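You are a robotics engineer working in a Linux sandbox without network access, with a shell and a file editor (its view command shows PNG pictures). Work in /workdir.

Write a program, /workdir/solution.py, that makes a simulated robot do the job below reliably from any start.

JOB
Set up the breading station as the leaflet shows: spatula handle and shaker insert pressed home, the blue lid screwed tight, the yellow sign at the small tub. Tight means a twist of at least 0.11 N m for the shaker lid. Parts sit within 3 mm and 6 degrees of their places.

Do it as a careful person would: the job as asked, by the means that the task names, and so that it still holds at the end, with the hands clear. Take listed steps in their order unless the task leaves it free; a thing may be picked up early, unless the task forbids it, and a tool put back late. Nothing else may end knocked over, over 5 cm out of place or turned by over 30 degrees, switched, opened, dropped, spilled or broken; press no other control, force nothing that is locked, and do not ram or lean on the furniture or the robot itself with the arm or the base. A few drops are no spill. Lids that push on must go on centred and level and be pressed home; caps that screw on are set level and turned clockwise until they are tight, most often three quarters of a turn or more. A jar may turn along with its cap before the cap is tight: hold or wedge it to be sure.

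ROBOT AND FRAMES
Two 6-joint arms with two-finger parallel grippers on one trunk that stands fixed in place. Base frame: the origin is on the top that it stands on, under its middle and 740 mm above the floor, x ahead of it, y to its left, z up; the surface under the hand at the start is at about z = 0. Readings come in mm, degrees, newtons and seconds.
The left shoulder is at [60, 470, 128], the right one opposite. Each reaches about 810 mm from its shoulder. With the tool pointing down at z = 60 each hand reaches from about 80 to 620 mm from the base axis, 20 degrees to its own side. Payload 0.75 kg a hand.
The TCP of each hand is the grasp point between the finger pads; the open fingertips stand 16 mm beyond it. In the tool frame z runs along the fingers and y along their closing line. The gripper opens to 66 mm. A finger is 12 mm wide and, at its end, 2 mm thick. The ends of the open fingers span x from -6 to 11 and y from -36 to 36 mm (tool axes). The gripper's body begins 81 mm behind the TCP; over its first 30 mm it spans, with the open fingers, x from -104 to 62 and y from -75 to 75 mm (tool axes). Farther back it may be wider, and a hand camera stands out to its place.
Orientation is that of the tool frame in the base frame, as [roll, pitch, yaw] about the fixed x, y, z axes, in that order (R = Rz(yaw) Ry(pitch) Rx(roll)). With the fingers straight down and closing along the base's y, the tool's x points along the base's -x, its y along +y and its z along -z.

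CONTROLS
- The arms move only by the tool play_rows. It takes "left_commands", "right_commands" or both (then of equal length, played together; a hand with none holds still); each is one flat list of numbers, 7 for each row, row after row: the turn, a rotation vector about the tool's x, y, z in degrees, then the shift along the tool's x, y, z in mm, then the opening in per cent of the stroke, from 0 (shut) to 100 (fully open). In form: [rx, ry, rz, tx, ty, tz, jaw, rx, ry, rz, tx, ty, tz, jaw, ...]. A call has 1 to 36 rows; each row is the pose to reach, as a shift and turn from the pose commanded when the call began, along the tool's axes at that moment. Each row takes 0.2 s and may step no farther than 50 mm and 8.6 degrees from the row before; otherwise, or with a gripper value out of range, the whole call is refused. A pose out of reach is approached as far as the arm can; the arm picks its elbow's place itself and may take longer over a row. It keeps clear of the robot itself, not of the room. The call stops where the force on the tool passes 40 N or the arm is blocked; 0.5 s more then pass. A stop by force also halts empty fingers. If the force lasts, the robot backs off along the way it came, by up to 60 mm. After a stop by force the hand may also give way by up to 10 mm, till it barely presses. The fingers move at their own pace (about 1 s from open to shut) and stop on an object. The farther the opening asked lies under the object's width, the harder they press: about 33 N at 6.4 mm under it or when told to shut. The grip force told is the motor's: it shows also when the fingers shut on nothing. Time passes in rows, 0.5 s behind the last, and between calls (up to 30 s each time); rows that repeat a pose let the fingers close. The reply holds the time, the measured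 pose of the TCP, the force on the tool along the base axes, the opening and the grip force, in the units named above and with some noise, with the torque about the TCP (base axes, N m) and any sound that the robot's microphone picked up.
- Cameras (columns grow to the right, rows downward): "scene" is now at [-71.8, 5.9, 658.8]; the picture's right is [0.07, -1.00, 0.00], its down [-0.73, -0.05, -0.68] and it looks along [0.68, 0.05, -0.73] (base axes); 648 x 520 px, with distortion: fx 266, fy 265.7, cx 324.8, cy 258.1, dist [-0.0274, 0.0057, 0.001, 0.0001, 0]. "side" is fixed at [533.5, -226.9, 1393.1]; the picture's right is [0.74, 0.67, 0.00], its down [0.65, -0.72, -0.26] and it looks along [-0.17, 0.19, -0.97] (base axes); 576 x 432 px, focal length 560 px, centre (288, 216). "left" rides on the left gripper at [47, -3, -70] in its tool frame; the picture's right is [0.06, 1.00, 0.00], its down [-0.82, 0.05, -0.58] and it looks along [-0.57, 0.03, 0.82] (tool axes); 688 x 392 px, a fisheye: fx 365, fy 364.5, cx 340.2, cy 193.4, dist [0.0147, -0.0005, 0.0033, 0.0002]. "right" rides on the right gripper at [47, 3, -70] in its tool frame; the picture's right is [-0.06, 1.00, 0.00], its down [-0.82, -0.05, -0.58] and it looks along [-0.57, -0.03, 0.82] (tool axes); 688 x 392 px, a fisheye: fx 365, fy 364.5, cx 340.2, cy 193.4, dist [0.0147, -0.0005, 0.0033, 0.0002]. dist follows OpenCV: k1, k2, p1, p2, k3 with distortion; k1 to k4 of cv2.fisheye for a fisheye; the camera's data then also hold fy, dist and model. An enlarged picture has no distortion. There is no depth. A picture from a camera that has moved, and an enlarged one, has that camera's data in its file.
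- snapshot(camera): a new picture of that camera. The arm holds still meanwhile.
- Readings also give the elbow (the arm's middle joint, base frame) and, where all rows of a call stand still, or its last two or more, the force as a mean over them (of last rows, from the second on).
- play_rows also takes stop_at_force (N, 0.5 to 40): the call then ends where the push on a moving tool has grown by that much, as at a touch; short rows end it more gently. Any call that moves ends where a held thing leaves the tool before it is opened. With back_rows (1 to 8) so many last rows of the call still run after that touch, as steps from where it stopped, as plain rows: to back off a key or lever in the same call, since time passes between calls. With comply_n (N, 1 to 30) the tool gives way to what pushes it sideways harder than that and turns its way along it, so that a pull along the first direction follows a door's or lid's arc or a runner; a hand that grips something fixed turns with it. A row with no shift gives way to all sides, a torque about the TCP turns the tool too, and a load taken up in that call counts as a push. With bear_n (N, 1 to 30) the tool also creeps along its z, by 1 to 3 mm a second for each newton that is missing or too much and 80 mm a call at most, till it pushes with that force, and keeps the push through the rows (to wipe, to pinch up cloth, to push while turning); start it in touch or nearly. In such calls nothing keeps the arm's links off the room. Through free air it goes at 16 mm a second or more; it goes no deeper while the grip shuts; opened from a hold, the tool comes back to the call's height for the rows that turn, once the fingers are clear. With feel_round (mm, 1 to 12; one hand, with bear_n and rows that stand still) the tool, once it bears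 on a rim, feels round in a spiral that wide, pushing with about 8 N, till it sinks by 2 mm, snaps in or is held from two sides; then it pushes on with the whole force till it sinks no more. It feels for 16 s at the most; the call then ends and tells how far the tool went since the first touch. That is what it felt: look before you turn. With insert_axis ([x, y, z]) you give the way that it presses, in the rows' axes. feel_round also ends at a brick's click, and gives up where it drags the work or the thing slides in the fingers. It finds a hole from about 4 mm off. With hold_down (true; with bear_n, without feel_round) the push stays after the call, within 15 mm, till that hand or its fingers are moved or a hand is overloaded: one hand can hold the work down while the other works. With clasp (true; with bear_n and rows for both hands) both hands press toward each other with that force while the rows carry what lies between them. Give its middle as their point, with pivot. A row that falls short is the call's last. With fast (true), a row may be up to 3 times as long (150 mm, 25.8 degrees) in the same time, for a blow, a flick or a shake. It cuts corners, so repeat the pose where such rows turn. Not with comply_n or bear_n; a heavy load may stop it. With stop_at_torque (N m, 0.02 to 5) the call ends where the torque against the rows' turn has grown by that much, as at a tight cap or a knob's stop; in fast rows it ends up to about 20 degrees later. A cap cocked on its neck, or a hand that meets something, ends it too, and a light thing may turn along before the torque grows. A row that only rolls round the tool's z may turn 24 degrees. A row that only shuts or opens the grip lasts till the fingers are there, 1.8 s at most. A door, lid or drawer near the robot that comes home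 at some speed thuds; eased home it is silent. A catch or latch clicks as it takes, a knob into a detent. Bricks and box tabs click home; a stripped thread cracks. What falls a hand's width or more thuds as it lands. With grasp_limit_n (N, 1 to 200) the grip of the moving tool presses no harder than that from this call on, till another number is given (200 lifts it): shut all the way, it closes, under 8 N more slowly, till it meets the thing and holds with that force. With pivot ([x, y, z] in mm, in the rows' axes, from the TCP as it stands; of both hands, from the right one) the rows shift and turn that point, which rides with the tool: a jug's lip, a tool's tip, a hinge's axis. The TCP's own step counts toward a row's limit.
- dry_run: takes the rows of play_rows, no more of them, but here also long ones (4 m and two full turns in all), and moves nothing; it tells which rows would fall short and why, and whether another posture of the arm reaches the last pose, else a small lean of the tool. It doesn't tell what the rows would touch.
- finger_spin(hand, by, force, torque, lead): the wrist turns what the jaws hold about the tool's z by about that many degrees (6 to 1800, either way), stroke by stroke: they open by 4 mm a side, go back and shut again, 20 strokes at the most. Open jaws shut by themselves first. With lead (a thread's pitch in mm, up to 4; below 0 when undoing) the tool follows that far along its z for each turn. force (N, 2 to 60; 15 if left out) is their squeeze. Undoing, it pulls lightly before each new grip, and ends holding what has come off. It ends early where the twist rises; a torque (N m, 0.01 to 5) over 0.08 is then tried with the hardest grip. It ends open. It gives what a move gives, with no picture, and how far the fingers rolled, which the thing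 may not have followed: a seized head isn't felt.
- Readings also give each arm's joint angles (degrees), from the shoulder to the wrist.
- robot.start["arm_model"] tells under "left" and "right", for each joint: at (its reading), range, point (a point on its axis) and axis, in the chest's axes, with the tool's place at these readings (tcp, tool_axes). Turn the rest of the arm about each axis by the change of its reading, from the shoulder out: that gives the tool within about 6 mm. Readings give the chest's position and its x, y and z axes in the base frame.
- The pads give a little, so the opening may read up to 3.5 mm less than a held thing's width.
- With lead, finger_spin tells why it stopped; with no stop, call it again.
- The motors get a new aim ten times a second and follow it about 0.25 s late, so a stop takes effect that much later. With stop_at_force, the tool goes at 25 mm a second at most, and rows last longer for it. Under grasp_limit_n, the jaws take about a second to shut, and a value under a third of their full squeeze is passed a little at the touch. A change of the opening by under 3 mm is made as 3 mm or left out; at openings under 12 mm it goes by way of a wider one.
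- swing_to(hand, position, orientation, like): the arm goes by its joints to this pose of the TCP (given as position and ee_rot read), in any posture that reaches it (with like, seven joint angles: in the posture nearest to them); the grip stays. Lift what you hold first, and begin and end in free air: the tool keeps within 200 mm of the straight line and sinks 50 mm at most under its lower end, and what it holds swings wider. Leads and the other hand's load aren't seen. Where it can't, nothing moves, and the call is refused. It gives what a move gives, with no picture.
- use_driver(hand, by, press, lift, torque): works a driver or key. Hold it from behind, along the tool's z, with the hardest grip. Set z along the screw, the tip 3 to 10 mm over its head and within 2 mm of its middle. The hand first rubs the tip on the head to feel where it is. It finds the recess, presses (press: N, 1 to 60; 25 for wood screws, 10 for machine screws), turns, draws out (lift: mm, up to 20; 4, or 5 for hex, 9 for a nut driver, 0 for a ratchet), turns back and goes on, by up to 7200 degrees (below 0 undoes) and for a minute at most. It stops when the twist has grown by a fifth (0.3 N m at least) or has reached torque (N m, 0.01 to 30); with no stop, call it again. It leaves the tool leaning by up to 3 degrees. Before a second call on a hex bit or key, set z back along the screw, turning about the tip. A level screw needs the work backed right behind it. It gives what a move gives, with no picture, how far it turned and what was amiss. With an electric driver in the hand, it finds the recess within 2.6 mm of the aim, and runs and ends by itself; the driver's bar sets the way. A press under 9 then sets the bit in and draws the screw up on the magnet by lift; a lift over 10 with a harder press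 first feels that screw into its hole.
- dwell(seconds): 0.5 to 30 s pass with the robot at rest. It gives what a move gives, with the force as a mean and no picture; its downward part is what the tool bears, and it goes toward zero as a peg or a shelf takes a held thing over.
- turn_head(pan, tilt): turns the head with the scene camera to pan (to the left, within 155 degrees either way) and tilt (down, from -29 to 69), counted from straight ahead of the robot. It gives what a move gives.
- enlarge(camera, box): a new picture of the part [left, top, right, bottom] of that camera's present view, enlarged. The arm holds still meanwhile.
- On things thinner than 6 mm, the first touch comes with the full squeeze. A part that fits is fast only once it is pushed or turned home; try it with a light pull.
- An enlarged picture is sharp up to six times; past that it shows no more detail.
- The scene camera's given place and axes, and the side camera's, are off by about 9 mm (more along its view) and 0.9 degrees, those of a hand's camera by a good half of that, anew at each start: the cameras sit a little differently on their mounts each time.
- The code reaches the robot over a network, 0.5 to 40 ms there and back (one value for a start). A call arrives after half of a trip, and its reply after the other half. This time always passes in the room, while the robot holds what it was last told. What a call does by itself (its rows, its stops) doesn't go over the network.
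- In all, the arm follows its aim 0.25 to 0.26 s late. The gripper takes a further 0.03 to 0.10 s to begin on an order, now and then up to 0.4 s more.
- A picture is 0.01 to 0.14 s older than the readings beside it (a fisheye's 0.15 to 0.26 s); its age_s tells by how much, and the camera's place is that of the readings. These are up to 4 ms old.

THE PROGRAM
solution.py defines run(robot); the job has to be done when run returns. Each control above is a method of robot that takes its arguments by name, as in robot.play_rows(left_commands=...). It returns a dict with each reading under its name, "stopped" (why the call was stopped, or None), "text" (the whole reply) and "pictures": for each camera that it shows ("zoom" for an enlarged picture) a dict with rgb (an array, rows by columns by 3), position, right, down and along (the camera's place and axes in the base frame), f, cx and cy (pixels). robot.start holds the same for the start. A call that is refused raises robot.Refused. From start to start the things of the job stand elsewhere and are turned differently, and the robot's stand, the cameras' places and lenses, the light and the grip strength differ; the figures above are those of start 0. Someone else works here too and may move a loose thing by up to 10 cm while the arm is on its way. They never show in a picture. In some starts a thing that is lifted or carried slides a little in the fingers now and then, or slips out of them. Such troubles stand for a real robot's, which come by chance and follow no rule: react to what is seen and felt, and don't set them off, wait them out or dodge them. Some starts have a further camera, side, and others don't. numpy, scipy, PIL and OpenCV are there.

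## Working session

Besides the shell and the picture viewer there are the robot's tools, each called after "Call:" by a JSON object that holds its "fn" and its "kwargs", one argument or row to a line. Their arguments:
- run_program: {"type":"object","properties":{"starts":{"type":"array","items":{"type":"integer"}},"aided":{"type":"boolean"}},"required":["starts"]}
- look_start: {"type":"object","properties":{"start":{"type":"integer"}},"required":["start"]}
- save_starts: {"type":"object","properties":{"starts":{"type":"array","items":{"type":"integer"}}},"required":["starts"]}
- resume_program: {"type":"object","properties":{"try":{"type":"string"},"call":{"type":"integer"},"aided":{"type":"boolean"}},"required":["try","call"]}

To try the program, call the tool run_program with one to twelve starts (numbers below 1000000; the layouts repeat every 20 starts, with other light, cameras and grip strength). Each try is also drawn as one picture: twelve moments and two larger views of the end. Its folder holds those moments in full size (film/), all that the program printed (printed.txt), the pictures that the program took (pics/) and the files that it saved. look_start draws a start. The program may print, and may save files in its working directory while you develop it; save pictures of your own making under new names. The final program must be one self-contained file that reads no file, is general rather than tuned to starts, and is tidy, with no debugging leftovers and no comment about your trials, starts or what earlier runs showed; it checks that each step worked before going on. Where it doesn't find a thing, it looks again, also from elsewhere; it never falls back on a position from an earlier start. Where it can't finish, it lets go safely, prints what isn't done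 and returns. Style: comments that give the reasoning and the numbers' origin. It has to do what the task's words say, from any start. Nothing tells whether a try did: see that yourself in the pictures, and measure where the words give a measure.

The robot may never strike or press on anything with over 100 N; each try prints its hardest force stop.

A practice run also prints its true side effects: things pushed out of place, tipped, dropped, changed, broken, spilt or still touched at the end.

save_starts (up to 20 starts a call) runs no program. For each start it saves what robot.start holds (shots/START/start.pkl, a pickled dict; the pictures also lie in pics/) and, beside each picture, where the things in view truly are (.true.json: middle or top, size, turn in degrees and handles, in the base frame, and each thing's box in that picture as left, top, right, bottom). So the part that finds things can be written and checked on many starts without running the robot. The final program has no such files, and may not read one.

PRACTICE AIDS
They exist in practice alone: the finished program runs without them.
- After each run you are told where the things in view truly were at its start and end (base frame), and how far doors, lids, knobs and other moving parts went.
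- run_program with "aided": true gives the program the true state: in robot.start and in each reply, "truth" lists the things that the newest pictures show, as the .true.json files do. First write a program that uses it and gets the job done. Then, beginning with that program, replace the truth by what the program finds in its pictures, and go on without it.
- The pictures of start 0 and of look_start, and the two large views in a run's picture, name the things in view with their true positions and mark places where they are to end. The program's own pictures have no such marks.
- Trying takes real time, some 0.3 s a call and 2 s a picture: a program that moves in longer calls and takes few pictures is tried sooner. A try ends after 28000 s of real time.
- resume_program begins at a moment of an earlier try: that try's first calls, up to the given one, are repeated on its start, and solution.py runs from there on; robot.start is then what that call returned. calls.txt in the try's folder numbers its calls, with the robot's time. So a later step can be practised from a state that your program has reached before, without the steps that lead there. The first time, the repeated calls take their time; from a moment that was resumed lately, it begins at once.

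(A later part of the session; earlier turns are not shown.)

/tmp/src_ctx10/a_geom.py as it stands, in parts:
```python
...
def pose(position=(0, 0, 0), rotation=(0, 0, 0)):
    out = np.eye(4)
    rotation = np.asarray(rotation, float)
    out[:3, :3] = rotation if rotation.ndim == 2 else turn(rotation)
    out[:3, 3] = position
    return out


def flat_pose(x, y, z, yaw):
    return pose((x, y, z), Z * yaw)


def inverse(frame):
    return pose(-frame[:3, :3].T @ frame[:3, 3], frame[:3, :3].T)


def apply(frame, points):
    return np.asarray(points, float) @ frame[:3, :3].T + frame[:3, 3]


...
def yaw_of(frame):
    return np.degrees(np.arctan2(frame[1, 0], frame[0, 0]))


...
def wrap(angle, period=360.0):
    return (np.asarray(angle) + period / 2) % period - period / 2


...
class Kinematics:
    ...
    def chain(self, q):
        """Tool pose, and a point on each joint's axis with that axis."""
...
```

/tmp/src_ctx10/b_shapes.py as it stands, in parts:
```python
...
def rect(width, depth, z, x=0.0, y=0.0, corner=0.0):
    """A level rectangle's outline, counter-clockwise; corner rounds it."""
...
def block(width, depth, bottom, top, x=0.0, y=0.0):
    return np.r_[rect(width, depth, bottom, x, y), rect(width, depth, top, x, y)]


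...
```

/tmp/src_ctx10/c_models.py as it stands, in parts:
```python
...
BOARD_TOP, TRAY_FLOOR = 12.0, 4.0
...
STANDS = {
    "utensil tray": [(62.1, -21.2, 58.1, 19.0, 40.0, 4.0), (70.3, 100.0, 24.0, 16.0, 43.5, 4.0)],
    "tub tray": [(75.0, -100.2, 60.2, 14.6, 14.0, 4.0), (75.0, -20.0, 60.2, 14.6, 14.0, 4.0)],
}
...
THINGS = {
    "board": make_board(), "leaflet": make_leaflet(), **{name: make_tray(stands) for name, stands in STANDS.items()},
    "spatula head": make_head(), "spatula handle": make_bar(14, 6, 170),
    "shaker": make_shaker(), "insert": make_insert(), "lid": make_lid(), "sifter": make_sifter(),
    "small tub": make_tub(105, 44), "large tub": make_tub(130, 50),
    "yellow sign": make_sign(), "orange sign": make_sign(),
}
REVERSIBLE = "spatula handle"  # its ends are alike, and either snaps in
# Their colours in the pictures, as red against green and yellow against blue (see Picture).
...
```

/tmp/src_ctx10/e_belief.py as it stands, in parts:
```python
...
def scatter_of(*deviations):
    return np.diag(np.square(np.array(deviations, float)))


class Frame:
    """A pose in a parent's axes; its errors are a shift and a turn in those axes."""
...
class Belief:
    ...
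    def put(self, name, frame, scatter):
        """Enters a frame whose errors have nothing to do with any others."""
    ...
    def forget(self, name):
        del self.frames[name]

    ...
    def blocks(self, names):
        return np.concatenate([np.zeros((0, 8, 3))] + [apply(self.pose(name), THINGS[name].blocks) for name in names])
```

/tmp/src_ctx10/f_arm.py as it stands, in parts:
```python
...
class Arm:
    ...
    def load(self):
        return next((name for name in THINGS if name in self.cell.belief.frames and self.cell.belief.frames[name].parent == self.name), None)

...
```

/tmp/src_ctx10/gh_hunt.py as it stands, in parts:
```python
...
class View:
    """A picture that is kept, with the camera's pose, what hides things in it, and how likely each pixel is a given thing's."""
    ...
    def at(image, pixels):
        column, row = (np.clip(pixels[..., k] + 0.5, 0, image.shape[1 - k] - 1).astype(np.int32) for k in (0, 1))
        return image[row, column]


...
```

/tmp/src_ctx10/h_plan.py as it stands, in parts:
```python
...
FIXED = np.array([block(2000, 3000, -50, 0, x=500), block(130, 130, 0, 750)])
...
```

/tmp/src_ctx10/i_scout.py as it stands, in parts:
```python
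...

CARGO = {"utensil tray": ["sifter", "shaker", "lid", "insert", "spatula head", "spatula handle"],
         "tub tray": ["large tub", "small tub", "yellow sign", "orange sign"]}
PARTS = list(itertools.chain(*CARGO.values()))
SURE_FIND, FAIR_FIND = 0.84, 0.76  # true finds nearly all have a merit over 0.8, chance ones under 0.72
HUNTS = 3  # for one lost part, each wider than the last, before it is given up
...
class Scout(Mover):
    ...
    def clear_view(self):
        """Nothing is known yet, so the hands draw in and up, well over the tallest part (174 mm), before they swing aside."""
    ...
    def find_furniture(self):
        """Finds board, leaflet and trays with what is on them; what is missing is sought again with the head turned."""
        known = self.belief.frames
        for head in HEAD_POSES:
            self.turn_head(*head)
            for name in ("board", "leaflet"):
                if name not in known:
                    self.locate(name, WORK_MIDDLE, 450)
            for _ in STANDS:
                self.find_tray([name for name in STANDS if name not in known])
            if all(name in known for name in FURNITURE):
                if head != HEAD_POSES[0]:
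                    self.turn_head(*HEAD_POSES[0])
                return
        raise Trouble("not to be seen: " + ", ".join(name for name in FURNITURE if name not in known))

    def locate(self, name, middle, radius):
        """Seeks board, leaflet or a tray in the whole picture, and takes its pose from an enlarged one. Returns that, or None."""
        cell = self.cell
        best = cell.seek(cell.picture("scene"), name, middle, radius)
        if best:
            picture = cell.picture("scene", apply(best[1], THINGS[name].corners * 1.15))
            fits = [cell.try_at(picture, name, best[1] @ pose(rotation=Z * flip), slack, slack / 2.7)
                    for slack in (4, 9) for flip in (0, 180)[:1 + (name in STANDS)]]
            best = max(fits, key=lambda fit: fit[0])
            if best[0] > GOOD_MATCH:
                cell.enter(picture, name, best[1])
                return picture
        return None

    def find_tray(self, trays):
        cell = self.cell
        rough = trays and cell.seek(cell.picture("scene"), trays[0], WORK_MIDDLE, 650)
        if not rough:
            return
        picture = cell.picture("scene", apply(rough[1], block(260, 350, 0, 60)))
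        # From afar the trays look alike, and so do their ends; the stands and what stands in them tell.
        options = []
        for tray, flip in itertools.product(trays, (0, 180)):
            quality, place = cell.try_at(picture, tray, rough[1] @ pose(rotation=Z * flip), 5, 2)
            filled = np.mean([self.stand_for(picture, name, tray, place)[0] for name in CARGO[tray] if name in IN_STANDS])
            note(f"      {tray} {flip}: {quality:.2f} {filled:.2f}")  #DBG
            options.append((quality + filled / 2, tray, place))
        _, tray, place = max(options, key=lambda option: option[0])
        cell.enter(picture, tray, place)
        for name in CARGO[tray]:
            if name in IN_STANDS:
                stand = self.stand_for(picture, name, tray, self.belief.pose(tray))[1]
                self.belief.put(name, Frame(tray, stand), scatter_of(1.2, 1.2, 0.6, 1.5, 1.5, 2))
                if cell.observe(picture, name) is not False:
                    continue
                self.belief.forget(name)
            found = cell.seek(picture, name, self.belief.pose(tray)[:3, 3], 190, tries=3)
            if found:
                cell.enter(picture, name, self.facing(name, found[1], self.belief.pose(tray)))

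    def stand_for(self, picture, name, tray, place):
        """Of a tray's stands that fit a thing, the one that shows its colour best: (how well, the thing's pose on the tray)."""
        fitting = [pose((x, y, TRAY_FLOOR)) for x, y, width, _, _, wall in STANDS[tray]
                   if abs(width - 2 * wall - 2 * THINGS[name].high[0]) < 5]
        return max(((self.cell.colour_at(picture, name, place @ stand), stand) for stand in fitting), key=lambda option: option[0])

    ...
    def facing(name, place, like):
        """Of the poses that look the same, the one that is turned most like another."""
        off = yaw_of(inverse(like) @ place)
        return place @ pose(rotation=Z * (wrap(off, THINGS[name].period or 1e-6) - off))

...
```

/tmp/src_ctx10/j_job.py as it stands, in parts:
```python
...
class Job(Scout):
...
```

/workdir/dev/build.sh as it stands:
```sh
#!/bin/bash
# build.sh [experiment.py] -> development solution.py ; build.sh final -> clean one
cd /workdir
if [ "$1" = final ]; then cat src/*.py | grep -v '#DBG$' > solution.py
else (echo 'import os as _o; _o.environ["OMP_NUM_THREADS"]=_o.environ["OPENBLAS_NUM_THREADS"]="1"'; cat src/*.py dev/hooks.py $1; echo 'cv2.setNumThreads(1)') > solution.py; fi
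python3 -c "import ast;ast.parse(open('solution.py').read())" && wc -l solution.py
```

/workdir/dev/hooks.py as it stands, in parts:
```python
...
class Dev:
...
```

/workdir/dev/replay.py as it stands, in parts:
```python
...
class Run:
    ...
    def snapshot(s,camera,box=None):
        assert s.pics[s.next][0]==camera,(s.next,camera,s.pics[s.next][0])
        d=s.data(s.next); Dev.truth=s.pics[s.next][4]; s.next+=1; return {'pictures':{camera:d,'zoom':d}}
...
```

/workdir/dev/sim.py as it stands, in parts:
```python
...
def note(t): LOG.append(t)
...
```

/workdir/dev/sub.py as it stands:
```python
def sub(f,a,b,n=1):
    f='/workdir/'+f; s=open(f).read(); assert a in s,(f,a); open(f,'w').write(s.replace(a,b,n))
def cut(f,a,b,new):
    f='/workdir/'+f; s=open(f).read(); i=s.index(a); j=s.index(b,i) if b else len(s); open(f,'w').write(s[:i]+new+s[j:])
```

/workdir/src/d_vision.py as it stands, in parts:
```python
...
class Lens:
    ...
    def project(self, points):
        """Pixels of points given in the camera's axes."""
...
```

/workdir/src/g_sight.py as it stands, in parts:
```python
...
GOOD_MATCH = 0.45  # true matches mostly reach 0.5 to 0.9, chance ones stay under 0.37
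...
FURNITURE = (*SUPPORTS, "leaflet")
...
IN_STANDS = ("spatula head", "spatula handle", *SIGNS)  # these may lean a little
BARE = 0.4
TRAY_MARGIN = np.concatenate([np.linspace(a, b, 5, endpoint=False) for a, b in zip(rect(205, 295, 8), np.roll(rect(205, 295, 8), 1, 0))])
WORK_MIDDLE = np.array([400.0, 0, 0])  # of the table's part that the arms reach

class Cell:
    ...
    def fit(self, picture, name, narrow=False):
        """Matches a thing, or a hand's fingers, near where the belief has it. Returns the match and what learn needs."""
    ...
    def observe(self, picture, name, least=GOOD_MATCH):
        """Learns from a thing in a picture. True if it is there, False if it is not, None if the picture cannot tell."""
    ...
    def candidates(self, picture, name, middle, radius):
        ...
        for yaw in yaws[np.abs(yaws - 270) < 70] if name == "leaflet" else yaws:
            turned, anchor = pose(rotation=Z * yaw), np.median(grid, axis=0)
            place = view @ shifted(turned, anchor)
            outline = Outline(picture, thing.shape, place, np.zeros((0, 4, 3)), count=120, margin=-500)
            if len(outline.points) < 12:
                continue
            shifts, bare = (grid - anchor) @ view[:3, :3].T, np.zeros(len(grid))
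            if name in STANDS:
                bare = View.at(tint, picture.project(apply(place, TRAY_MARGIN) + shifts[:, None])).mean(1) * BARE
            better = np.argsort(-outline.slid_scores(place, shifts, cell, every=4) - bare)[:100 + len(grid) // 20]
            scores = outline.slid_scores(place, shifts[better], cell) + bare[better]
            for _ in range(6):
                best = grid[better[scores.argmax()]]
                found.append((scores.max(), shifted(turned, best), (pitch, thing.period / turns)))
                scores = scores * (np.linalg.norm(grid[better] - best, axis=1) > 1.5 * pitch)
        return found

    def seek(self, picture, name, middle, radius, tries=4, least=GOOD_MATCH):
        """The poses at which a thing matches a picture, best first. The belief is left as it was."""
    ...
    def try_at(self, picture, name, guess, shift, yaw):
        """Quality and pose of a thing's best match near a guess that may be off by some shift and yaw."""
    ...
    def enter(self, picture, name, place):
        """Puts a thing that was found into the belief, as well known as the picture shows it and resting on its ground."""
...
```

```bash
cd /workdir && cat src/h_plan.py
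```

```text
# ---------------------------------------------------------------------------------------------
# Planning: which hand takes a thing how, and by which way an arm gets somewhere.
# ---------------------------------------------------------------------------------------------

class Grasp:
    """The tool in a thing's axes. The fingers close along closing and reach depth past point; lean turns them
    about the closing line, away from straight down. Open, they stand wider than the thing by play."""

    def __init__(self, point, closing, width, depth, lean, cost=0.0, play=22.0):
        closing = unit(closing)
        along = turn(closing * lean) @ unit(closing * closing[2] - Z + 1e-6 * X)
        axes = np.c_[np.cross(closing, along), closing, along]
        self.pad = np.array([3.0, 0, TIP - depth])  # the fingers' ends lie 3 mm toward the camera
        self.pose = pose(point - axes @ self.pad, axes)
        self.width, self.cost, self.kind, self.spin, self.sink = width, cost + (lean / 70) ** 2, self, 0, 0.0
        self.opening, self.release = min(width + play, STROKE), width + 8

    def hand(self, opening=None):
        return apply(self.pose, np.r_[finger_blocks(round(opening or self.opening)), BODY])

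    def spun(self, angle):
        out = copy.copy(self)
        out.pose, out.spin = pose(rotation=Z * angle) @ self.pose, self.spin + angle
        return out

    def as_held(self, local):
        """The grasp as it has turned out, with the thing at this pose in the tool's axes."""
        out = copy.copy(self)
        out.pose, out.cost, out.kind, out.spin = inverse(local), 0.0, out, 0
        return out


def leans(most, step):
    return np.arange(-most, most + 1, step)


def wall_grasps(side, height):
    outward = [0, 1, -4.5 / (height - 6)]
    return [Grasp([along, side / 2 - 2.7, height - 11], np.multiply(outward, way), 2.7, 10, lean, abs(along) / 15)
            for along in (0, -15, 15) for way in (1, -1) for lean in leans(45, 15)]


def sign_grasps():
    return ([Grasp([0, 0, 30], X, 50, 8, lean, 0.5) for lean in leans(50, 10)]
            + [Grasp([along, 0, 36], Y, 5, depth, lean, (12 - depth) / 5 + abs(along) / 30)
               for along in (0, -16, 16) for depth in (4, 12) for lean in leans(48, 12)])


GRASPS = {
    "spatula head": [Grasp([along, 0, 63], Y, 10.9, 8, lean, abs(along) / 40) for along in (0, -15, 15) for lean in leans(60, 10)]
    + [Grasp([0, 0, 62], X, 47.6, 8, lean, 1.0) for lean in leans(60, 15)],
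    "spatula handle": [Grasp([0, 0, height], Y, 6, 10, lean, height / 100) for height in (55, 70, 90, 120, 155) for lean in leans(90, 15)],
    "shaker": [Grasp([0, 0, 50], Y, 49.5, 12, lean) for lean in leans(60, 10)],
    "insert": [Grasp([0, 0, 7], Y, 39, 3, lean, abs(lean) / 20) for lean in leans(36, 6)],
    "lid": [Grasp([0, 0, 15], Y, 49.2, 8, lean, abs(lean) / 30) for lean in leans(36, 6)],
    "sifter": [Grasp([0, 0, 48], Y, 22.4, 8, lean, abs(lean) / 30) for lean in leans(40, 10)],
    "small tub": wall_grasps(105, 44), "large tub": wall_grasps(130, 50),
    "yellow sign": sign_grasps(), "orange sign": sign_grasps(),
}
GRASPS = {name: [grasp for grasp in grasps if least_gap(apply(grasp.pose, BODY), THINGS[name].blocks) > 6]
          for name, grasps in GRASPS.items()}


def wall_pinches(side, height):
    return [([along, side / 2 - 2.7, height - 11], [0, way, -4.5 * way / (height - 6)], 2.7) for along in (0, -26, 26) for way in (1, -1)]


ROUND = [turn(Z * angle) @ Y for angle in (0, 30, 60)]
SIGN_PINCHES = ([([0, 0, z], X, 50) for z in (12, 21, 30)] + [([0, 0, 21], way, 42) for way in (Z, -Z)]
                + [([x, 0, z], Y, 5) for x in (0, -18, 18) for z in (8, 34)])
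# Where else each part can be pinched, if it has to be: point, closing line and width.
PINCHES = {
    "spatula head": [([0, 0, z], X, 47.6) for z in (25, 42, 62)] + [([x, 0, z], Y, 10.9) for x in (0, -18, 18) for z in (25, 48, 69)],
    "spatula handle": [([0, 0, z], *across) for z in (25, 55, 85, 115, 145) for across in ((X, 14), (Y, 6))],
    "shaker": [([0, 0, z], Y, 49.5) for z in (18, 35, 50)] + [([0, 0, 77], way, 39.4) for way in ROUND],
    "insert": [([0, 0, 5.2], Y, 39)], "lid": [([0, 0, 12], Y, 49.2)],
    "sifter": [([0, 0, 48], way, 22.4) for way in ROUND] + [([0, 50, 4.3], way, 8.6) for way in (Z, -Z)],
    "small tub": wall_pinches(105, 44), "large tub": wall_pinches(130, 50),
    "yellow sign": SIGN_PINCHES, "orange sign": SIGN_PINCHES,
}


@functools.cache
def odd_grasps(name):
    """Grasps from all sides, for a part that lies anyhow or in a narrow place. Whichever face it lies on, some end
    2.5 mm short of that face; the hand then sinks till it touches before it shuts, to get what it can of a flat thing."""
    thing, out = THINGS[name], []
    for (point, closing, width), lean in itertools.product(PINCHES[name], range(-180, 180, 15)):
        across, _, along = Grasp(point, closing, width, 0, lean).pose[:3, :3].T
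        room = np.where(along > 0, thing.high - point, point - thing.low) - 2.5 - 5.2 * np.abs(across)
        short = min(10, *(room / np.maximum(np.abs(along), 1e-6))[np.abs(along) > 0.2])
        for depth, play in itertools.product({10, short}, (22, 9)):
            grasp = Grasp(point, closing, width, depth, lean, play=play)
            # The farther from its middle a thing is held, the more it turns in the fingers.
            grasp.cost = 1 + (10 - depth) / 10 + (play < 10) + np.linalg.norm(point - thing.middle) / 80
            grasp.sink = 3.5 * (depth < 4)
            if depth > -2 and min(least_gap(grasp.hand() - along * back, thing.blocks) for back in (0, 20, 40)) > 1:
                out.append(grasp)
    return out


# The table and the trunk.
FIXED = np.array([block(2000, 3000, -50, 0, x=500), block(130, 130, 0, 750)])
BACK = pose((0, 0, -45))  # from here the open fingers go in along their length, and to here they draw back


def cheapest(options, surcharge, slack=0.0):
    """The option (bound, ...) with the least bound plus surcharge, which is slow to tell and never below 0."""
    best = np.inf, None
    for option in sorted(options, key=lambda option: option[0]):
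        if option[0] >= best[0] - slack:
            break
        cost = option[0] + surcharge(option)
        if cost < best[0]:
            best = cost, option
    return best


def best_few(stances, count):
    """The easiest stances that have room, as (cost, arm, grasp)."""
    roomy = (stance for stance in sorted(stances, key=lambda stance: stance[0]) if stance[3]() < np.inf)
    return [(cost + tight(), arm, grasp) for cost, arm, grasp, tight in itertools.islice(roomy, count)]


def tightness(room):
    return np.inf if room < 1 else 0.3 * max(0.0, 7 - room)


def grouped(stances):
    out = {}
    for stance in stances:
        out.setdefault((stance[1], stance[2].kind), []).append(stance)
    return out


def gap_between(first, second):
    """The least gap between two hands on one thing, also while one of them comes or goes; their bodies need 15 mm more."""
    gap = least_gap(apply(first.pose, BODY), apply(second.pose, BODY)) - 15
    for a, b in ((first, second), (second, first)):
        for hand in (a.hand(), a.hand(STROKE) + a.pose[:3, :3] @ BACK[:3, 3]):
            gap = min(gap, least_gap(hand, b.hand())) if gap >= 4 else gap
    return gap


class Planner:
    def __init__(self, cell):
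        self.cell, self.belief = cell, cell.belief
        self.tried = []  # (thing, arm, tool's pose) of earlier plans; a step that is tried again is tried another way

    def obstacles(self, but=(), arm=None):
        """Blocks of all that stands about, and of the given arm with its load."""
        loose = [name for name in self.belief.things() if name not in but and not any(
            self.belief.rides_on(name, other.name) for other in self.cell.arms.values() if other is not arm)]
        return np.concatenate([FIXED, self.belief.blocks(loose)] + (list(arm.blocks(arm.joints, arm.opening)) if arm else []))

    def room(self, arm, joints, opening, obstacles, load=None):
        """The least gap to the obstacles; body and links, less well known than the fingers, count as 6 mm thicker.
        As dry runs tell, the robot also keeps its forearms 135 mm from a line 240 mm long across its trunk."""
        fingers, body = arm.blocks(joints, opening)
        if load is not None:
            fingers = np.r_[fingers, apply(arm.tool_at(joints), load)]
        forearm = np.linspace(*arm.model.chain(joints - arm.linkage.zeros)[1][2:4], 8)
        aloof = np.hypot(forearm[:, 0], np.maximum(np.abs(forearm[:, 1]) - 120, 0)).min() - 138
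        return min(least_gap(fingers, obstacles), least_gap(body, obstacles, 46) - 6, aloof)

    def stances(self, name, place, rise, obstacles, holds, picking):
        """All ways to hold a thing at a pose and rise above it, as (strain, arm, grasp, tightness)."""
        out = []
        for (arm, base), angle in itertools.product(holds, range(0, 360, THINGS[name].period or 15)):
            grasp = base.spun(angle)
            tool = place @ grasp.pose
            if tool[2, 2] > 0.2 or not arm.within(tool, 600) or apply(tool, np.r_[BODY, finger_blocks(round(grasp.release))])[..., 2].min() < 0:
                continue
            postures = [arm.joints_for(t) for t in (tool, tool @ BACK, shifted(tool, Z * rise))]
            strain = max(arm.strain(joints) for joints in postures)
            if strain < np.inf:
                opening = grasp.opening if picking else grasp.release
                tight = functools.cache(functools.partial(self.tightness_of, arm, postures, opening, obstacles))
                again = sum((thing, hand) == (name, arm) and np.abs(difference(tool, other)).max() < 20 for thing, hand, other in self.tried)
                out.append((strain + grasp.cost / 2 + 1.5 * again, arm, grasp, tight))
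        return out

    def tightness_of(self, arm, postures, opening, obstacles):
        return tightness(min(self.room(arm, *state, obstacles) for state in zip(postures, (opening, STROKE, opening))))

    def transfer(self, name, seat, rises, holder):
        """How to bring a thing to its seat from where it stands or is held: (arm, grasp), the second hand's (arm, grasp,
        meeting place) or None, and the angle by which the thing will sit turned in its seat, as its symmetry allows.
        That angle is None if the second hand only helps the first to a better grasp."""
        obstacles, place = self.obstacles(but=[name]), self.belief.pose(name)
        held = holder and holder.grasp.as_held(self.belief.frames[name].local)
        for odd in (False, True) if holder or tilt_of(place) < 8 else (True,):
            holds = list(itertools.product(self.cell.arms.values(), GRASPS[name] + (odd_grasps(name) if odd else [])))
            if holder:
                picks, holds = [(0.0, holder, held, lambda: 0.0)], [(holder, held)] + [hold for hold in holds if hold[0] is not holder]
            else:
                picks = self.stances(name, place, rises[0], obstacles, holds, True)
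            places = self.stances(name, seat, rises[1], obstacles, holds, False)
            # A sign that stands as it was found keeps its front to the front.
            turned = 0.0 if odd or THINGS[name].period == 0 else np.inf if name in SIGNS else 4.0
            direct = [(a[0] + b[0] + (turned if a[2].spin != b[2].spin else 0), a, b) for kind, group in grouped(picks).items()
                      for a, b in itertools.product(group, [b for b in places if (b[1], b[2].kind) == kind])]
            cost, option = cheapest(direct, lambda option: option[1][3]() + option[2][3]())
            note(f"   plan {name}: odd {odd} {len(picks)} picks {len(places)} places, direct {cost:.1f}")  #DBG
            plan = option and (option[1][1:3], None, option[2][2].spin - option[1][2].spin)
            plan = self.relay(name, picks, places, obstacles, odd, cost) or plan
            if plan:
                break
        else:
            goals = best_few(places, 12)

            def useful(arm, grasp):
                return 0.0 if any(hand is not arm and gap_between(grasp, last) > 8 for _, hand, last in goals) else np.inf

            helpers = [(grasp.cost, arm, grasp, functools.cache(functools.partial(useful, arm, grasp))) for arm, grasp in holds]
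            plan = self.relay(name, picks, helpers, obstacles, True, np.inf)
            if plan is None:
                raise Trouble(f"no hand can bring the {name} to its place")
            plan = (*plan[:2], None)
        first, second, spin = plan
        arm, grasp = (second or first)[:2]
        self.tried += [(name, first[0], place @ first[1].pose), (name, arm, seat @ grasp.spun(spin or 0).pose)]
        return plan

    def relay(self, name, picks, places, obstacles, odd, limit):
        """The best plan with a handover, if it costs less than limit. A second grasp is a second chance of a mishap."""
        if limit < 4:
            return None
        picks, places = (sum((best_few([s for s in stances if s[1] is arm], 70) for arm in self.cell.arms.values()), [])
                         for stances in (picks, places))
        spins = range(0, 360, THINGS[name].period or 90) if odd else [0]
        pairs = [(3 + a[0] + b[0], a, b, spin) for a in picks for b in places for spin in spins if a[1] is not b[1]]
        plans = {}

        def surcharge(option):
            _, (_, giver, held), (_, taker, grasp), spin = option
            grasp = grasp.spun(-spin)
            gap = gap_between(held, grasp)
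            if gap < 4 or len(plans) == 50:
                return np.inf
            price, meeting = self.meeting(name, giver, held, taker, grasp, obstacles, odd)
            plans[option] = (giver, held), (taker, grasp, meeting), spin
            return price + tightness(gap - 3)

        cost, option = cheapest([pair for pair in pairs if pair[0] < limit], surcharge, 0.8 * odd)
        note(f"   plan {name}: handover {cost:.1f} after {len(plans)}")  #DBG
        return plans[option] if cost < limit else None

    def reach_for(self, name, grasps, picking=False):
        """The arm and the grasp, of those given, that get at a thing most easily where it is."""
        holds = list(itertools.product(self.cell.arms.values(), grasps))
        stances = self.stances(name, self.belief.pose(name), 30, self.obstacles(but=[name]), holds, picking)
        option = cheapest(stances, lambda stance: stance[3]())[1]
        if option is None:
            raise Trouble(f"no hand gets at the {name}")
        self.tried.append((name, option[1], self.belief.pose(name) @ option[2].pose))
        return option[1:3]

    def stroke(self, place, grasps, but):
        """The arm that can best turn a round thing clockwise, and its grasps along that stroke, 10 degrees apart.
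        A long stroke is better, up to what one call holds, and so is one with the fingers upright."""
        obstacles, best = self.obstacles(but), (0.0, None, None)
        for arm, base in itertools.product(self.cell.arms.values(), grasps):
            ring = [base.spun(-angle) for angle in range(0, 360, 10)]
            postures = [arm.joints_for(place @ grasp.pose) for grasp in ring]
            free = [arm.within(place @ grasp.pose, 600) and arm.strain(joints) < 1.5 and self.room(arm, joints, STROKE, obstacles) > 8
                    for grasp, joints in zip(ring, postures)]
            for first in range(36):
                run = list(itertools.takewhile(lambda k: free[k] and np.abs(postures[k] - postures[k - 1]).max() < 30,
                                               np.arange(first, first + 13) % 36))
                merit = run and (len(run) - 1) / (1 + base.cost / 2 + max(arm.strain(postures[k]) for k in run) / 5)
                if run and merit > best[0]:
                    best = merit, arm, [ring[k] for k in run]
        if best[1] is None:
            raise Trouble("no hand can turn the lid")
        return best[1:]

    def meeting(self, name, giver, held, taker, grasp, obstacles, odd):
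        """Cost and pose of the thing for handing it from one grasp to another, low over the table's middle. It stays
        upright, or if odd, is turned so that each hand comes from its own side."""
        if odd:
            apart, across = held.pose[:3, 2] - grasp.pose[:3, 2], taker.model.shoulder - giver.model.shoulder
            level = pose(rotation=Rotation.align_vectors([across], [apart])[0].as_matrix()) @ pose(-apply(held.pose, held.pad))
            turns = [pose(Z * 40, Z * yaw) @ pose(rotation=Y * roll) @ level for yaw in (-25, 0, 25) for roll in range(0, 360, 30)]
        else:
            turns = [pose(rotation=Z * yaw) for yaw in range(0, 360, 30)]
        options = []
        for x, y, z, turned in itertools.product((310, 370), (-70, 0, 70), (70, 120), turns):
            place = shifted(turned, (x, y, z))
            tools = [(giver, place @ held.pose), (taker, place @ grasp.pose)]
            if all(tool[2, 2] < 0.3 and arm.within(tool, 570) for arm, tool in tools):
                postures = [arm.joints_for(tool) for arm, tool in tools]
                options.append((giver.strain(postures[0]) + taker.strain(postures[1]) + (z - 70) / 200, place, postures))

        def surcharge(option):
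            _, place, (mine, yours) = option
            load = apply(inverse(held.pose), THINGS[name].blocks)
            roomy = (self.room(giver, mine, held.opening, obstacles, load) > 18 and self.room(taker, yours, grasp.opening, obstacles) > 18
                     and least_gap(giver.blocks(mine, held.opening)[1], taker.blocks(yours, grasp.opening)[1]) > 18)
            # One hand has to come and the other to go, each along its fingers.
            afar = ((arm, arm.joints_for(place @ hold.pose @ BACK @ BACK)) for arm, hold in ((giver, held), (taker, grasp)))
            return 0.0 if roomy and all(self.room(arm, joints, STROKE, obstacles) > 15 for arm, joints in afar) else np.inf

        cost, option = cheapest(options, surcharge)
        return cost, option and option[1]

    def parking(self, arm):
        """The tool's pose for setting its load down on a free spot: upright if that can be, else with the fingers upright."""
        local, obstacles = self.belief.frames[arm.load].local, self.obstacles(arm=self.cell.other(arm))
        load, options = apply(local, THINGS[arm.load].blocks), []
        for x, y, yaw, upright in itertools.product((190, 260, 330), range(-420, 421, 70), range(0, 360, 45), (True, False)):
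            tool = flat_pose(x, y, 0, yaw) @ inverse(local) if upright else tool_down((x, y, 0), yaw)
            corners = apply(tool, load).reshape(-1, 3)
            tool = shifted(tool, Z * (self.cell.ground(corners).max() - corners[:, 2].min()))
            postures = [arm.joints_for(t) for t in (tool, shifted(tool, Z * 20), tool @ BACK)]
            if arm.within(tool, 570):
                options.append((max(map(arm.strain, postures)) + 3 * (not upright) + abs(y - arm.tool[1, 3]) / 200, tool, postures))

        def surcharge(option):
            down, above, _ = option[2]
            return 0.0 if self.room(arm, above, STROKE, obstacles, load) > 12 and self.room(arm, down, STROKE, obstacles) > 0 else np.inf

        option = cheapest(options, surcharge)[1]
        if option is None:
            raise Trouble(f"there is no free spot for the {arm.load}")
        return option[1]

    def route(self, arm, goal):
        """Joint stations by which an arm gets to the goal's joint angles with 15 mm of room, or failing that with 8.
        Near its ends the way needs no more room than they have."""
        start, obstacles = arm.joints, self.obstacles(arm=self.cell.other(arm))
        opening = arm.opening if arm.load else STROKE
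        load = arm.load and apply(self.belief.frames[arm.load].local, THINGS[arm.load].blocks)
        ends = [(arm.tool_at(joints), self.room(arm, joints, opening, obstacles, load)) for joints in (start, goal)]
        if ends[1][1] < -6:
            raise Trouble(f"there is no room where the {arm.name} hand is to go")

        def clear(stations, margin, grace):
            path = arm.spaced(stations, 20.0, 5.0)
            for k in sorted(range(len(path)), key=lambda k: -((k + 1) & -(k + 1))):  # coarse to fine
                tool = arm.tool_at(path[k])
                need = min(room - 1 + 0.2 * max(np.linalg.norm(tool[:3, 3] - end[:3, 3]) - grace, 0) for end, room in ends)
                if self.room(arm, path[k], opening, obstacles, load) < min(margin, need):
                    return False
            return True

        # A way may leave each end upward or backward along the fingers, and may pass a point off the straight line.
        exits = [[[]] + [[arm.joints_for(tool)] for way in (30, 70, 140) for tool in (shifted(end, Z * way), end @ pose(Z * -way))]
                 for end, _ in ends]
        exits = [[way for way in ways if all(arm.strain(joints) < np.inf for joints in way)] for ways in exits]
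        ways, random = [a + b for a, b in itertools.product(*exits)], np.random.default_rng(0)
        for _ in range(300):
            spread = random.uniform(0.2, 1) * np.array([25, 20, 20, 15, 15, 15])
            middle = start + (goal - start) * random.uniform(0.2, 0.8) + [0, -12, 0, 0, 0, 0] + random.normal(size=6) * spread
            if arm.strain(middle) < np.inf:
                first, last = (options[random.integers(len(options))] for options in exits)
                ways.append(first + [middle] + last)
        ways = sorted(([start] + way + [goal] for way in ways),
                      key=lambda way: np.linalg.norm(np.diff(way, axis=0) * [8, 8, 6, 3, 3, 2], axis=1).sum())
        for (margin, grace), stations in itertools.product(((15, 10), (8, 70)), ways):
            if clear(stations, margin, grace):
                note(f"      route {arm.name} via {len(stations) - 2} margin {margin}; ends {ends[0][1]:.0f} {ends[1][1]:.0f}")  #DBG
                return stations[1:]
        raise Trouble(f"no free way for the {arm.name} hand")

    def aimed(self, arm, target, yaw, dip, distance):
        """The tool's pose that points its camera, which looks 35 degrees aside from the fingers, at a target."""
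        tool = tool_down((0, 0, 0), yaw, 55 - dip)
        camera = tool @ self.belief.frames[arm.camera].local
        return shifted(tool, target - camera[:3, 2] * distance - camera[:3, 3])

    def outlook(self, arm, points, dips=(15, 30, 45), eyes=()):
        """Cost and joint angles of a posture from which an arm's camera sees a box of points, across the lines of sight
        of the head and of any other eyes; of the given angles of view, the lowest is best."""
        target, head = points.mean(0), self.belief.pose("scene camera")
        obstacles = np.r_[self.obstacles(arm=self.cell.other(arm)), [points]]
        sights, faces, options = unit(target - np.array([head[:3, 3], *eyes])), self.cell.screens(arm.name, arm), []
        for yaw, dip, distance in itertools.product(range(0, 360, 20), dips, (240, 320, 400)):
            tool = self.aimed(arm, target, yaw, dip, distance)
            camera, joints = tool @ self.belief.frames[arm.camera].local, arm.joints_for(tool)
            parallel = ((sights @ camera[:3, 2]) ** 2).sum()
            cost = arm.strain(joints) / 3 + 2 * parallel + dip / 60 + distance / 500 + np.abs(joints - arm.joints).max() / 200
            options.append((cost, joints, camera))

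        def surcharge(option):
            _, joints, camera = option
            if self.room(arm, joints, STROKE, obstacles) < 35:
                return np.inf
            own = faces_of(np.concatenate(arm.blocks(joints, STROKE)))
            return sum(4 * hidden(apply(inverse(eye), points), apply(inverse(eye), screens)).mean()
                       for eye, screens in ((camera, faces), (head, own)))

        cost, option = cheapest(options, surcharge)
        return cost, option and option[1]
```

```bash
cd /workdir && cat src/f_arm.py
```

```text
# ---------------------------------------------------------------------------------------------
# The arms. "Joints" are always the true angles; the readings lack the zeros that the belief finds.
# ---------------------------------------------------------------------------------------------

class Trouble(Exception):
    """A step did not go as planned."""


class Arm:
    def __init__(self, cell, name):
        self.cell, self.name, self.camera = cell, name, name + " camera"
        start, belief = cell.robot.start, cell.belief
        self.model = Kinematics(start["arm_model"][name], np.array(start["chest position"]))
        self.linkage = Linkage(name + " foot", self.model)
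        self.take(start)
        self.mount = inverse(self.reading) @ Lens(start["pictures"][name]).stated
        # Spreads of the errors of foot, joint zeros, link lengths and camera mount, as calibrations of both arms gave them.
        foot, axes = carried(-self.model.shoulder), in_axes(self.mount)
        belief.put(name + " foot", Frame(None, np.eye(4)), foot @ scatter_of(3, 3, 3, 0.45, 0.45, 0.45) @ foot.T)
        belief.put(name, self.linkage, scatter_of(1.1, 1.1, 1.1, 2.4, 1.4, 2.4, 1.3, 1.3))
        belief.put(self.camera, Frame(name, self.mount), axes @ scatter_of(3, 3, 5.5, 0.36, 0.36, 0.36) @ axes.T)
        self.heading, self.jaw, self.grasp, self.held_at = np.zeros(6), self.opening, None, 0.0
        self.command = self.command_for(self.joints, self.heading)

    def take(self, reply):
        angles = Rotation.from_euler("xyz", reply[self.name + "_ee_rot"], degrees=True)
        self.reading = pose(reply[self.name + "_position"], angles.as_matrix())
        self.linkage.reading = self.model.joints(self.reading)
        self.opening = reply[self.name + "_grip_width"]

    @property
    def joints(self):
        return self.linkage.joints

    @property
    def tool(self):
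        return self.cell.belief.pose(self.name)

    @property
    def load(self):
        return next((name for name in THINGS if name in self.cell.belief.frames and self.cell.belief.frames[name].parent == self.name), None)

    def tool_at(self, joints):
        return self.cell.belief.pose(self.linkage.parent) @ self.linkage.true.tool(joints)

    def joints_for(self, tool):
        return self.linkage.true.joints(inverse(self.cell.belief.pose(self.linkage.parent)) @ tool)

    def within(self, tool, span):
        """Whether the wrist would be no farther than this from the shoulder."""
        return np.linalg.norm(tool[:3, 3] - tool[:3, 2] * self.model.hand - self.model.shoulder) < span

    def strain(self, joints):
        """0 in an easy posture, rising toward a straight or folded elbow, a straight wrist or a joint's end."""
        reading = joints - self.linkage.zeros
        spare = np.minimum(reading - self.model.limits[:, 0], self.model.limits[:, 1] - reading).min()
        shares = np.array([(70 - reading[2]) / 36, (reading[2] - 135) / 20, (40 - reading[4]) / 22, (25 - spare) / 19])
        return np.inf if shares.max() > 1 else 3 * (np.maximum(shares, 0) ** 2).sum()

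    def blocks(self, joints, opening):
        """The fingers' blocks, and those of the gripper's body and the two links."""
        tool, points, axes = self.linkage.true.chain(joints)
        links = [beam(points[k], points[k + 1], axes[1], 80, 90) for k in (1, 2)]
        foot = self.cell.belief.pose(self.linkage.parent)
        return apply(foot @ tool, finger_blocks(round(opening))), apply(foot, np.r_[apply(tool, BODY), links])

    def command_for(self, joints, heading):
        """What the motors must be told so that the joints come to rest here after moving in the given directions.
        They sag in proportion to the moment arms of upper arm, forearm and hand (in m), and friction holds them
        back by a band; both were fitted to readings of slow moves."""
        tool, points, axes = self.model.chain(joints)
        masses = np.array([points[1:3].mean(0), points[2:4].mean(0), apply(tool, [-8, 0, -110])])
        beyond = np.arange(6)[:, None] < [2, 4, 6]
        moment = (np.einsum("ijk,ik->ij", np.cross(masses - points[:, None], -Z), axes) * beyond).sum(1) / 1000
        band = np.array([0.22, 0.18 + 0.57 * abs(moment[1]), 0.5, 0.12, 0.1, 0.3])
        return joints - self.linkage.zeros - moment * [0, 1.24, 1.38, 3.2, 4.1, -4.0] + band * heading

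    def play(self, commands, **options):
        start = inverse(self.model.tool(self.command))
        steps = [start @ self.model.tool(command) for command in commands]
        rows = [np.r_[turn_of(step), step[:3, 3], np.clip(100 * self.jaw / STROKE, 0, 100)] for step in steps]
        reply = self.cell.call("play_rows", **{self.name + "_commands": np.ravel(rows).tolist()}, **options)
        stopped = reply["stopped"] or next((key for key in reply if "out of reach" in key), None)
        # After a stop the motors just hold the arm where it is.
        self.command = self.command_for(self.joints, 0.0) if stopped else commands[-1]
        self.cell.check_loads()
        return stopped

    def spaced(self, stations, step, angle=7.0):
        """Joint angles from the first station (left out) to the last, with the tool's steps within the limits."""
        out = []
        for a, b in zip(stations, stations[1:]):
            rates = np.array([self.model.jacobian(a + (b - a) * share) @ (b - a) for share in (0, 0.25, 0.5, 0.75, 1)])
            count = 1.05 * (np.linalg.norm(rates.reshape(-1, 2, 3), axis=2) / [step, angle]).max()
            out += list(np.linspace(a, b, int(count) + 2)[1:])
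        return out

    def follow(self, stations, step=40.0, touching=False, **options):
        """Runs through joint stations at step mm a row. Returns why it was stopped, or None."""
        path = self.spaced([self.joints] + list(stations), step, min(7.0, step / 2))
        while path:
            # The rows of one call are all counted from its start, so an error in the command grows with the way.
            before, start, commands = self.joints, self.tool, [self.command]
            at = before
            while path and len(commands) < 25 and np.linalg.norm(difference(start, self.tool_at(at))[3:]) < 125:
                self.heading = np.where(np.abs(path[0] - at) > 0.01, np.sign(path[0] - at), self.heading)
                at = path.pop(0)
                commands += self.spaced([commands[-1], self.command_for(at, self.heading)], 49.0, 8.3)
            stopped = self.play(commands[1:], **options)
            note(f"         lag {difference(self.tool_at(at), self.tool).round(1)}")  #DBG
            if stopped:
                return stopped
            if not touching:
                # In free air the tool ends within 8 mm of its aim 99 times in 100, and hardly ever beyond 11.
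                if np.linalg.norm(difference(self.tool_at(at), self.tool)[:3]) > 13:
                    self.ease()
                    return "it lags"
                self.resync(np.abs(self.joints - before) > 0.15)
        return None

    def resync(self, sliding=True):
        """A joint that has just slid lies at the edge of its band, and any other within it; that tells the command."""
        ahead, behind = self.command_for(self.joints, 1.5), self.command_for(self.joints, -1.5)
        self.command = np.where(sliding, self.command_for(self.joints, self.heading), np.clip(self.command, behind, ahead))

    def line(self, goal, start=None):
        """Joint stations along a straight way of the tool."""
        start = self.tool if start is None else start
        count = int(np.linalg.norm(goal[:3, 3] - start[:3, 3]) / 25) + 1
        return [self.joints_for(between(start, goal, (k + 1) / count)) for k in range(count)]

    def nudge(self, shift, point):
        """A fine shift, in free air, of a point that rides with the tool. The wrist's joints stick and slip by half a
        degree, so only the three big joints move."""
        rates = carried(point - self.tool[:3, 3]) @ self.linkage.true.jacobian(self.joints)
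        before, change = self.joints, np.r_[np.linalg.solve(rates[:3, :3], shift), 0, 0, 0]
        moving = np.abs(change) > 0.04
        # A joint that turns back overshoots if it is given its whole band at once.
        heading = np.sign(change) * np.where(np.sign(change) == self.heading, 1.0, 0.75)
        goal = np.where(moving, self.command_for(before + change, heading), self.command)
        if self.play(self.spaced([self.command, goal], 5.0) + [goal]):
            raise Trouble(f"the {self.name} hand met something")
        went = (self.joints - before) * np.sign(change)
        note(f"         nudge {change[:3].round(2)} went {went[:3].round(2)} rev {(moving & (np.sign(change) != self.heading))[:3].astype(int)}")  #DBG
        sliding = moving & (went > 0.07)
        self.heading = np.where(sliding, np.sign(change), self.heading)
        self.resync(sliding)

    def settle_at(self, goal, tolerance, point):
        """Brings a point (tool axes) to where it lies with the tool at goal, within a tolerance across and one in height."""
        for _ in range(6):
            at = apply(self.tool, point)
            miss = apply(goal, point) - at
            note(f"      settle {self.name} {miss.round(1)} turn {difference(self.tool, goal)[3:].round(1)}")  #DBG
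            if np.linalg.norm(miss / np.repeat(tolerance, (2, 1))) < 1:
                break
            self.nudge(0.85 * miss, at)

    def downward(self):
        """Straight down as the rows must give it: in the axes of the commanded tool, which lacks the joints' zeros."""
        down = np.r_[-self.cell.belief.pose(self.linkage.parent)[2, :3], 0, 0, 0]
        rates = self.model.jacobian(self.joints - self.linkage.zeros) @ np.linalg.solve(self.linkage.true.jacobian(self.joints), down)
        return (unit(rates[:3]) @ self.model.tool(self.command)[:3, :3]).tolist()

    def bear(self, force, rows=5, **options):
        """Presses straight down with a force; the push stays till it is eased."""
        return self.play([self.command] * rows, bear_n=force, insert_axis=self.downward(), **options)

    def ease(self):
        """Takes all push off the tool, which would else spring on by up to 25 mm when the fingers open.
        The robot does that itself at a stop, so the hand creeps down to the lightest touch."""
        down = np.linalg.solve(self.linkage.true.jacobian(self.joints), np.r_[-Z, 0, 0, 0])
        before = self.joints
        if not self.play([self.command + down * way for way in np.arange(1, 9) * 0.8], stop_at_force=0.5):
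            self.heading = np.sign(down)
            self.resync((self.joints - before) * self.heading > 0.15)

    def grip(self, opening, **options):
        self.jaw = opening
        self.play([self.command] * 2, **options)
```

```bash
cd /workdir && python3 - <<'E'
exec(open('dev/sub.py').read())
sub('src/i_scout.py','''CARGO = {"utensil tray": ["sifter", "shaker", "lid", "insert", "spatula head", "spatula handle"],
         "tub tray": ["large tub", "small tub", "yellow sign", "orange sign"]}
PARTS = list(itertools.chain(*CARGO.values()))
''','')
sub('src/c_models.py','REVERSIBLE =','''CARGO = {"utensil tray": ["sifter", "shaker", "lid", "insert", "spatula head", "spatula handle"],
         "tub tray": ["large tub", "small tub", "yellow sign", "orange sign"]}
PARTS = list(itertools.chain(*CARGO.values()))
REVERSIBLE =''')
cut('src/g_sight.py','BARE = 0.4','WORK_MIDDLE =','''# Points along a tray's margin, where its grey mostly lies bare.
TRAY_MARGIN = np.linspace(rect(205, 295, 8), np.roll(rect(205, 295, 8), 1, 0), 5, endpoint=False).reshape(-1, 3)
''')
sub('src/g_sight.py','''bare = View.at(tint, picture.project(apply(place, TRAY_MARGIN) + shifts[:, None])).mean(1) * BARE''','''bare = 0.3 * View.at(tint, picture.project(apply(place, TRAY_MARGIN) + shifts[:, None])).mean(1)''')
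cut('src/i_scout.py','    def locate(self','    def stand_for(','''    def locate(self, name, middle, radius):
        """Seeks board, leaflet or a tray in the whole picture, and takes its pose from an enlarged one. Returns that, or None."""
        cell = self.cell
        for rough in cell.seek(cell.picture("scene"), name, middle, radius)[:2]:
            picture = cell.picture("scene", apply(rough, THINGS[name].corners * 1.15))
            fits = [cell.try_at(picture, name, rough @ pose(rotation=Z * flip), slack, slack / 2.7)
                    for slack in (4, 9) for flip in (0, 180)[:1 + (name in STANDS)]]
            quality, place = max(fits, key=lambda fit: fit[0])
            if quality > (GOOD_MATCH if name in self.belief.frames else 0.55):  # while nothing hides them, they reach 0.65
                cell.enter(picture, name, place)
                return picture
        return None

    def find_tray(self, trays):
        """Finds one of some trays. From afar they look alike, and so do their ends; the stands and what stands in them tell."""
        cell = self.cell
        for rough in cell.seek(cell.picture("scene"), trays[0], WORK_MIDDLE, 650, tries=5, least=0.3)[:3]:
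            picture, options = cell.picture("scene", apply(rough, block(260, 350, 0, 60))), []
            for tray, flip, slack in itertools.product(trays, (0, 180), (5, 10)):
                quality, place = cell.try_at(picture, tray, rough @ pose(rotation=Z * flip), slack, slack / 2.5)
                filled = np.mean([self.stand_for(picture, name, tray, place)[0] for name in CARGO[tray] if name in IN_STANDS])
                note(f"      {tray} {flip}: {quality:.2f} {filled:.2f}")  #DBG
                options.append((quality + filled / 2 if filled > 0.25 else 0, tray, place))
            merit, tray, place = max(options, key=lambda option: option[0])
            if merit > 0.68:  # a true tray reaches 0.75 and more
                cell.enter(picture, tray, place)
                self.find_cargo(picture, tray)
                return

    def find_cargo(self, picture, tray):
        """Enters the parts that stand upright on a tray; any that are not found here are hunted later."""
        cell = self.cell
        for name in CARGO[tray]:
            if name in IN_STANDS:
                stand = self.stand_for(picture, name, tray, self.belief.pose(tray))[1]
                self.belief.put(name, Frame(tray, stand), scatter_of(1.2, 1.2, 0.6, 1.5, 1.5, 2))
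                if cell.observe(picture, name) is not False:
                    continue
                self.belief.forget(name)
            for place in cell.seek(picture, name, self.belief.pose(tray)[:3, 3], 190, tries=3)[:1]:
                cell.enter(picture, name, self.facing(name, place, self.belief.pose(tray)))

''')
sub('src/i_scout.py','''            for _ in STANDS:
                self.find_tray([name for name in STANDS if name not in known])
''','''            for _ in set(STANDS) - set(known):
                self.find_tray([name for name in STANDS if name not in known])
''')
sub('src/h_plan.py','''        """Blocks of all that stands about, and of the given arm with its load."""
''','''        """Blocks of all that stands about, and of the given arm with its load. A part that was not seen yet may be
        anywhere on its tray."""
''')
sub('src/h_plan.py','''        return np.concatenate([FIXED, self.belief.blocks(loose)] + (list(arm.blocks(arm.joints, arm.opening)) if arm else []))''','''        unseen = [apply(self.belief.pose(tray), [block(*2 * THINGS[tray].high[:2], 0, THINGS[name].high[2] + TRAY_FLOOR)])
                  for tray in CARGO for name in CARGO[tray] if name not in (*self.belief.frames, *but)]
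        return np.concatenate([FIXED, self.belief.blocks(loose), *unseen, *(arm.blocks(arm.joints, arm.opening) if arm else ())])''')
E
cat src/a_geom.py | sed -n 1,100p; grep -n "obstacles(" src/*.py | wc -l
```

```text
"""Sets up the breading station in the leaflet's order.

The readings of the arms are some millimetres and degrees off, and the fits are tighter than that. So the program keeps
one belief (a Kalman filter) about all things, cameras and joint errors, and corrects it by laying the things' edges
over the pictures. Each part is taken, handed over if one arm cannot reach both of its places, lined up over its seat by
sight, lowered by feel and then looked at. Pressed fits have to snap, and the lid has to stop the wrist twice. After each
part, and after each mishap, the whole table is looked over, and what has been moved or has fallen is sought anew.
"""

import collections
import contextlib
import copy
import functools
import itertools

import cv2
import numpy as np
from scipy.spatial.transform import Rotation

X, Y, Z = np.eye(3)


# ---------------------------------------------------------------------------------------------
# Poses are 4 x 4 matrices in mm; angles are in degrees.
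# ---------------------------------------------------------------------------------------------

def unit(v):
    v = np.asarray(v, float)
    return v / np.maximum(np.linalg.norm(v, axis=-1, keepdims=True), 1e-12)


def turn(vector):
    """Rotation matrix of a rotation vector in degrees."""
    return cv2.Rodrigues(np.radians(np.asarray(vector, float)))[0]


def turn_of(matrix):
    return Rotation.from_matrix(matrix[:3, :3]).as_rotvec(degrees=True)


def pose(position=(0, 0, 0), rotation=(0, 0, 0)):
    out = np.eye(4)
    rotation = np.asarray(rotation, float)
    out[:3, :3] = rotation if rotation.ndim == 2 else turn(rotation)
    out[:3, 3] = position
    return out


def flat_pose(x, y, z, yaw):
    return pose((x, y, z), Z * yaw)


def inverse(frame):
    return pose(-frame[:3, :3].T @ frame[:3, 3], frame[:3, :3].T)


def apply(frame, points):
    return np.asarray(points, float) @ frame[:3, :3].T + frame[:3, 3]


def shifted(frame, shift):
    return pose(frame[:3, 3] + shift, frame[:3, :3])


def yaw_of(frame):
    return np.degrees(np.arctan2(frame[1, 0], frame[0, 0]))


def tilt_of(frame):
    return np.degrees(np.arccos(np.clip(frame[2, 2], -1, 1)))


def wrap(angle, period=360.0):
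    return (np.asarray(angle) + period / 2) % period - period / 2


def difference(a, b):
    """Shift and turn (base axes) that take pose a to pose b."""
    return np.r_[b[:3, 3] - a[:3, 3], turn_of(b[:3, :3] @ a[:3, :3].T)]


def moved(frame, step):
    """The pose shifted by step[:3] and turned about its own origin by step[3:] (base axes)."""
    return pose(frame[:3, 3] + step[:3], turn(step[3:]) @ frame[:3, :3])


def between(a, b, share):
    return moved(a, difference(a, b) * share)


def carried(arm):
    """How a small shift and turn of a frame shows at a point that lies arm away from its origin."""
    out = np.eye(6)
    out[:3, 3:] = -np.radians(np.cross(np.eye(3), arm))
    return out


def in_axes(frame):
    """Takes a shift and turn from a frame's own axes to those that the frame is given in."""
    return np.kron(np.eye(2), frame[:3, :3])
11
```

```bash
cd /workdir && cat > exp/e9.py <<'E'
def experiment(robot):
    job = Job(robot); job.clear_view(); job.find_furniture()
    robot.snapshot(camera='scene'); b = job.belief
    tb = Dev.truth['board']; B = flat_pose(*tb['centre'][:2], 0, tb['yaw']) @ inverse(b.pose('board')); out = []
    for n in THINGS:
        t = Dev.truth.get(n)
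        if n not in b.frames: out.append(f'{n} MISSING'); continue
        if not t: continue
        P = B @ b.pose(n); e = np.linalg.norm(np.array(t['centre'][:2]) - apply(P, THINGS[n].middle)[:2]); y = wrap(t['yaw'] - yaw_of(P), THINGS[n].period or 1e-3)
        if e > (20 if n in FURNITURE else 9) or abs(y) > 5: out.append(f'{n} {e:.0f} {y:.0f}')
    note('NOTE furniture ' + '; '.join(out)); print(out)
E
dev/build.sh exp/e9.py
```

```text
2814 solution.py
```

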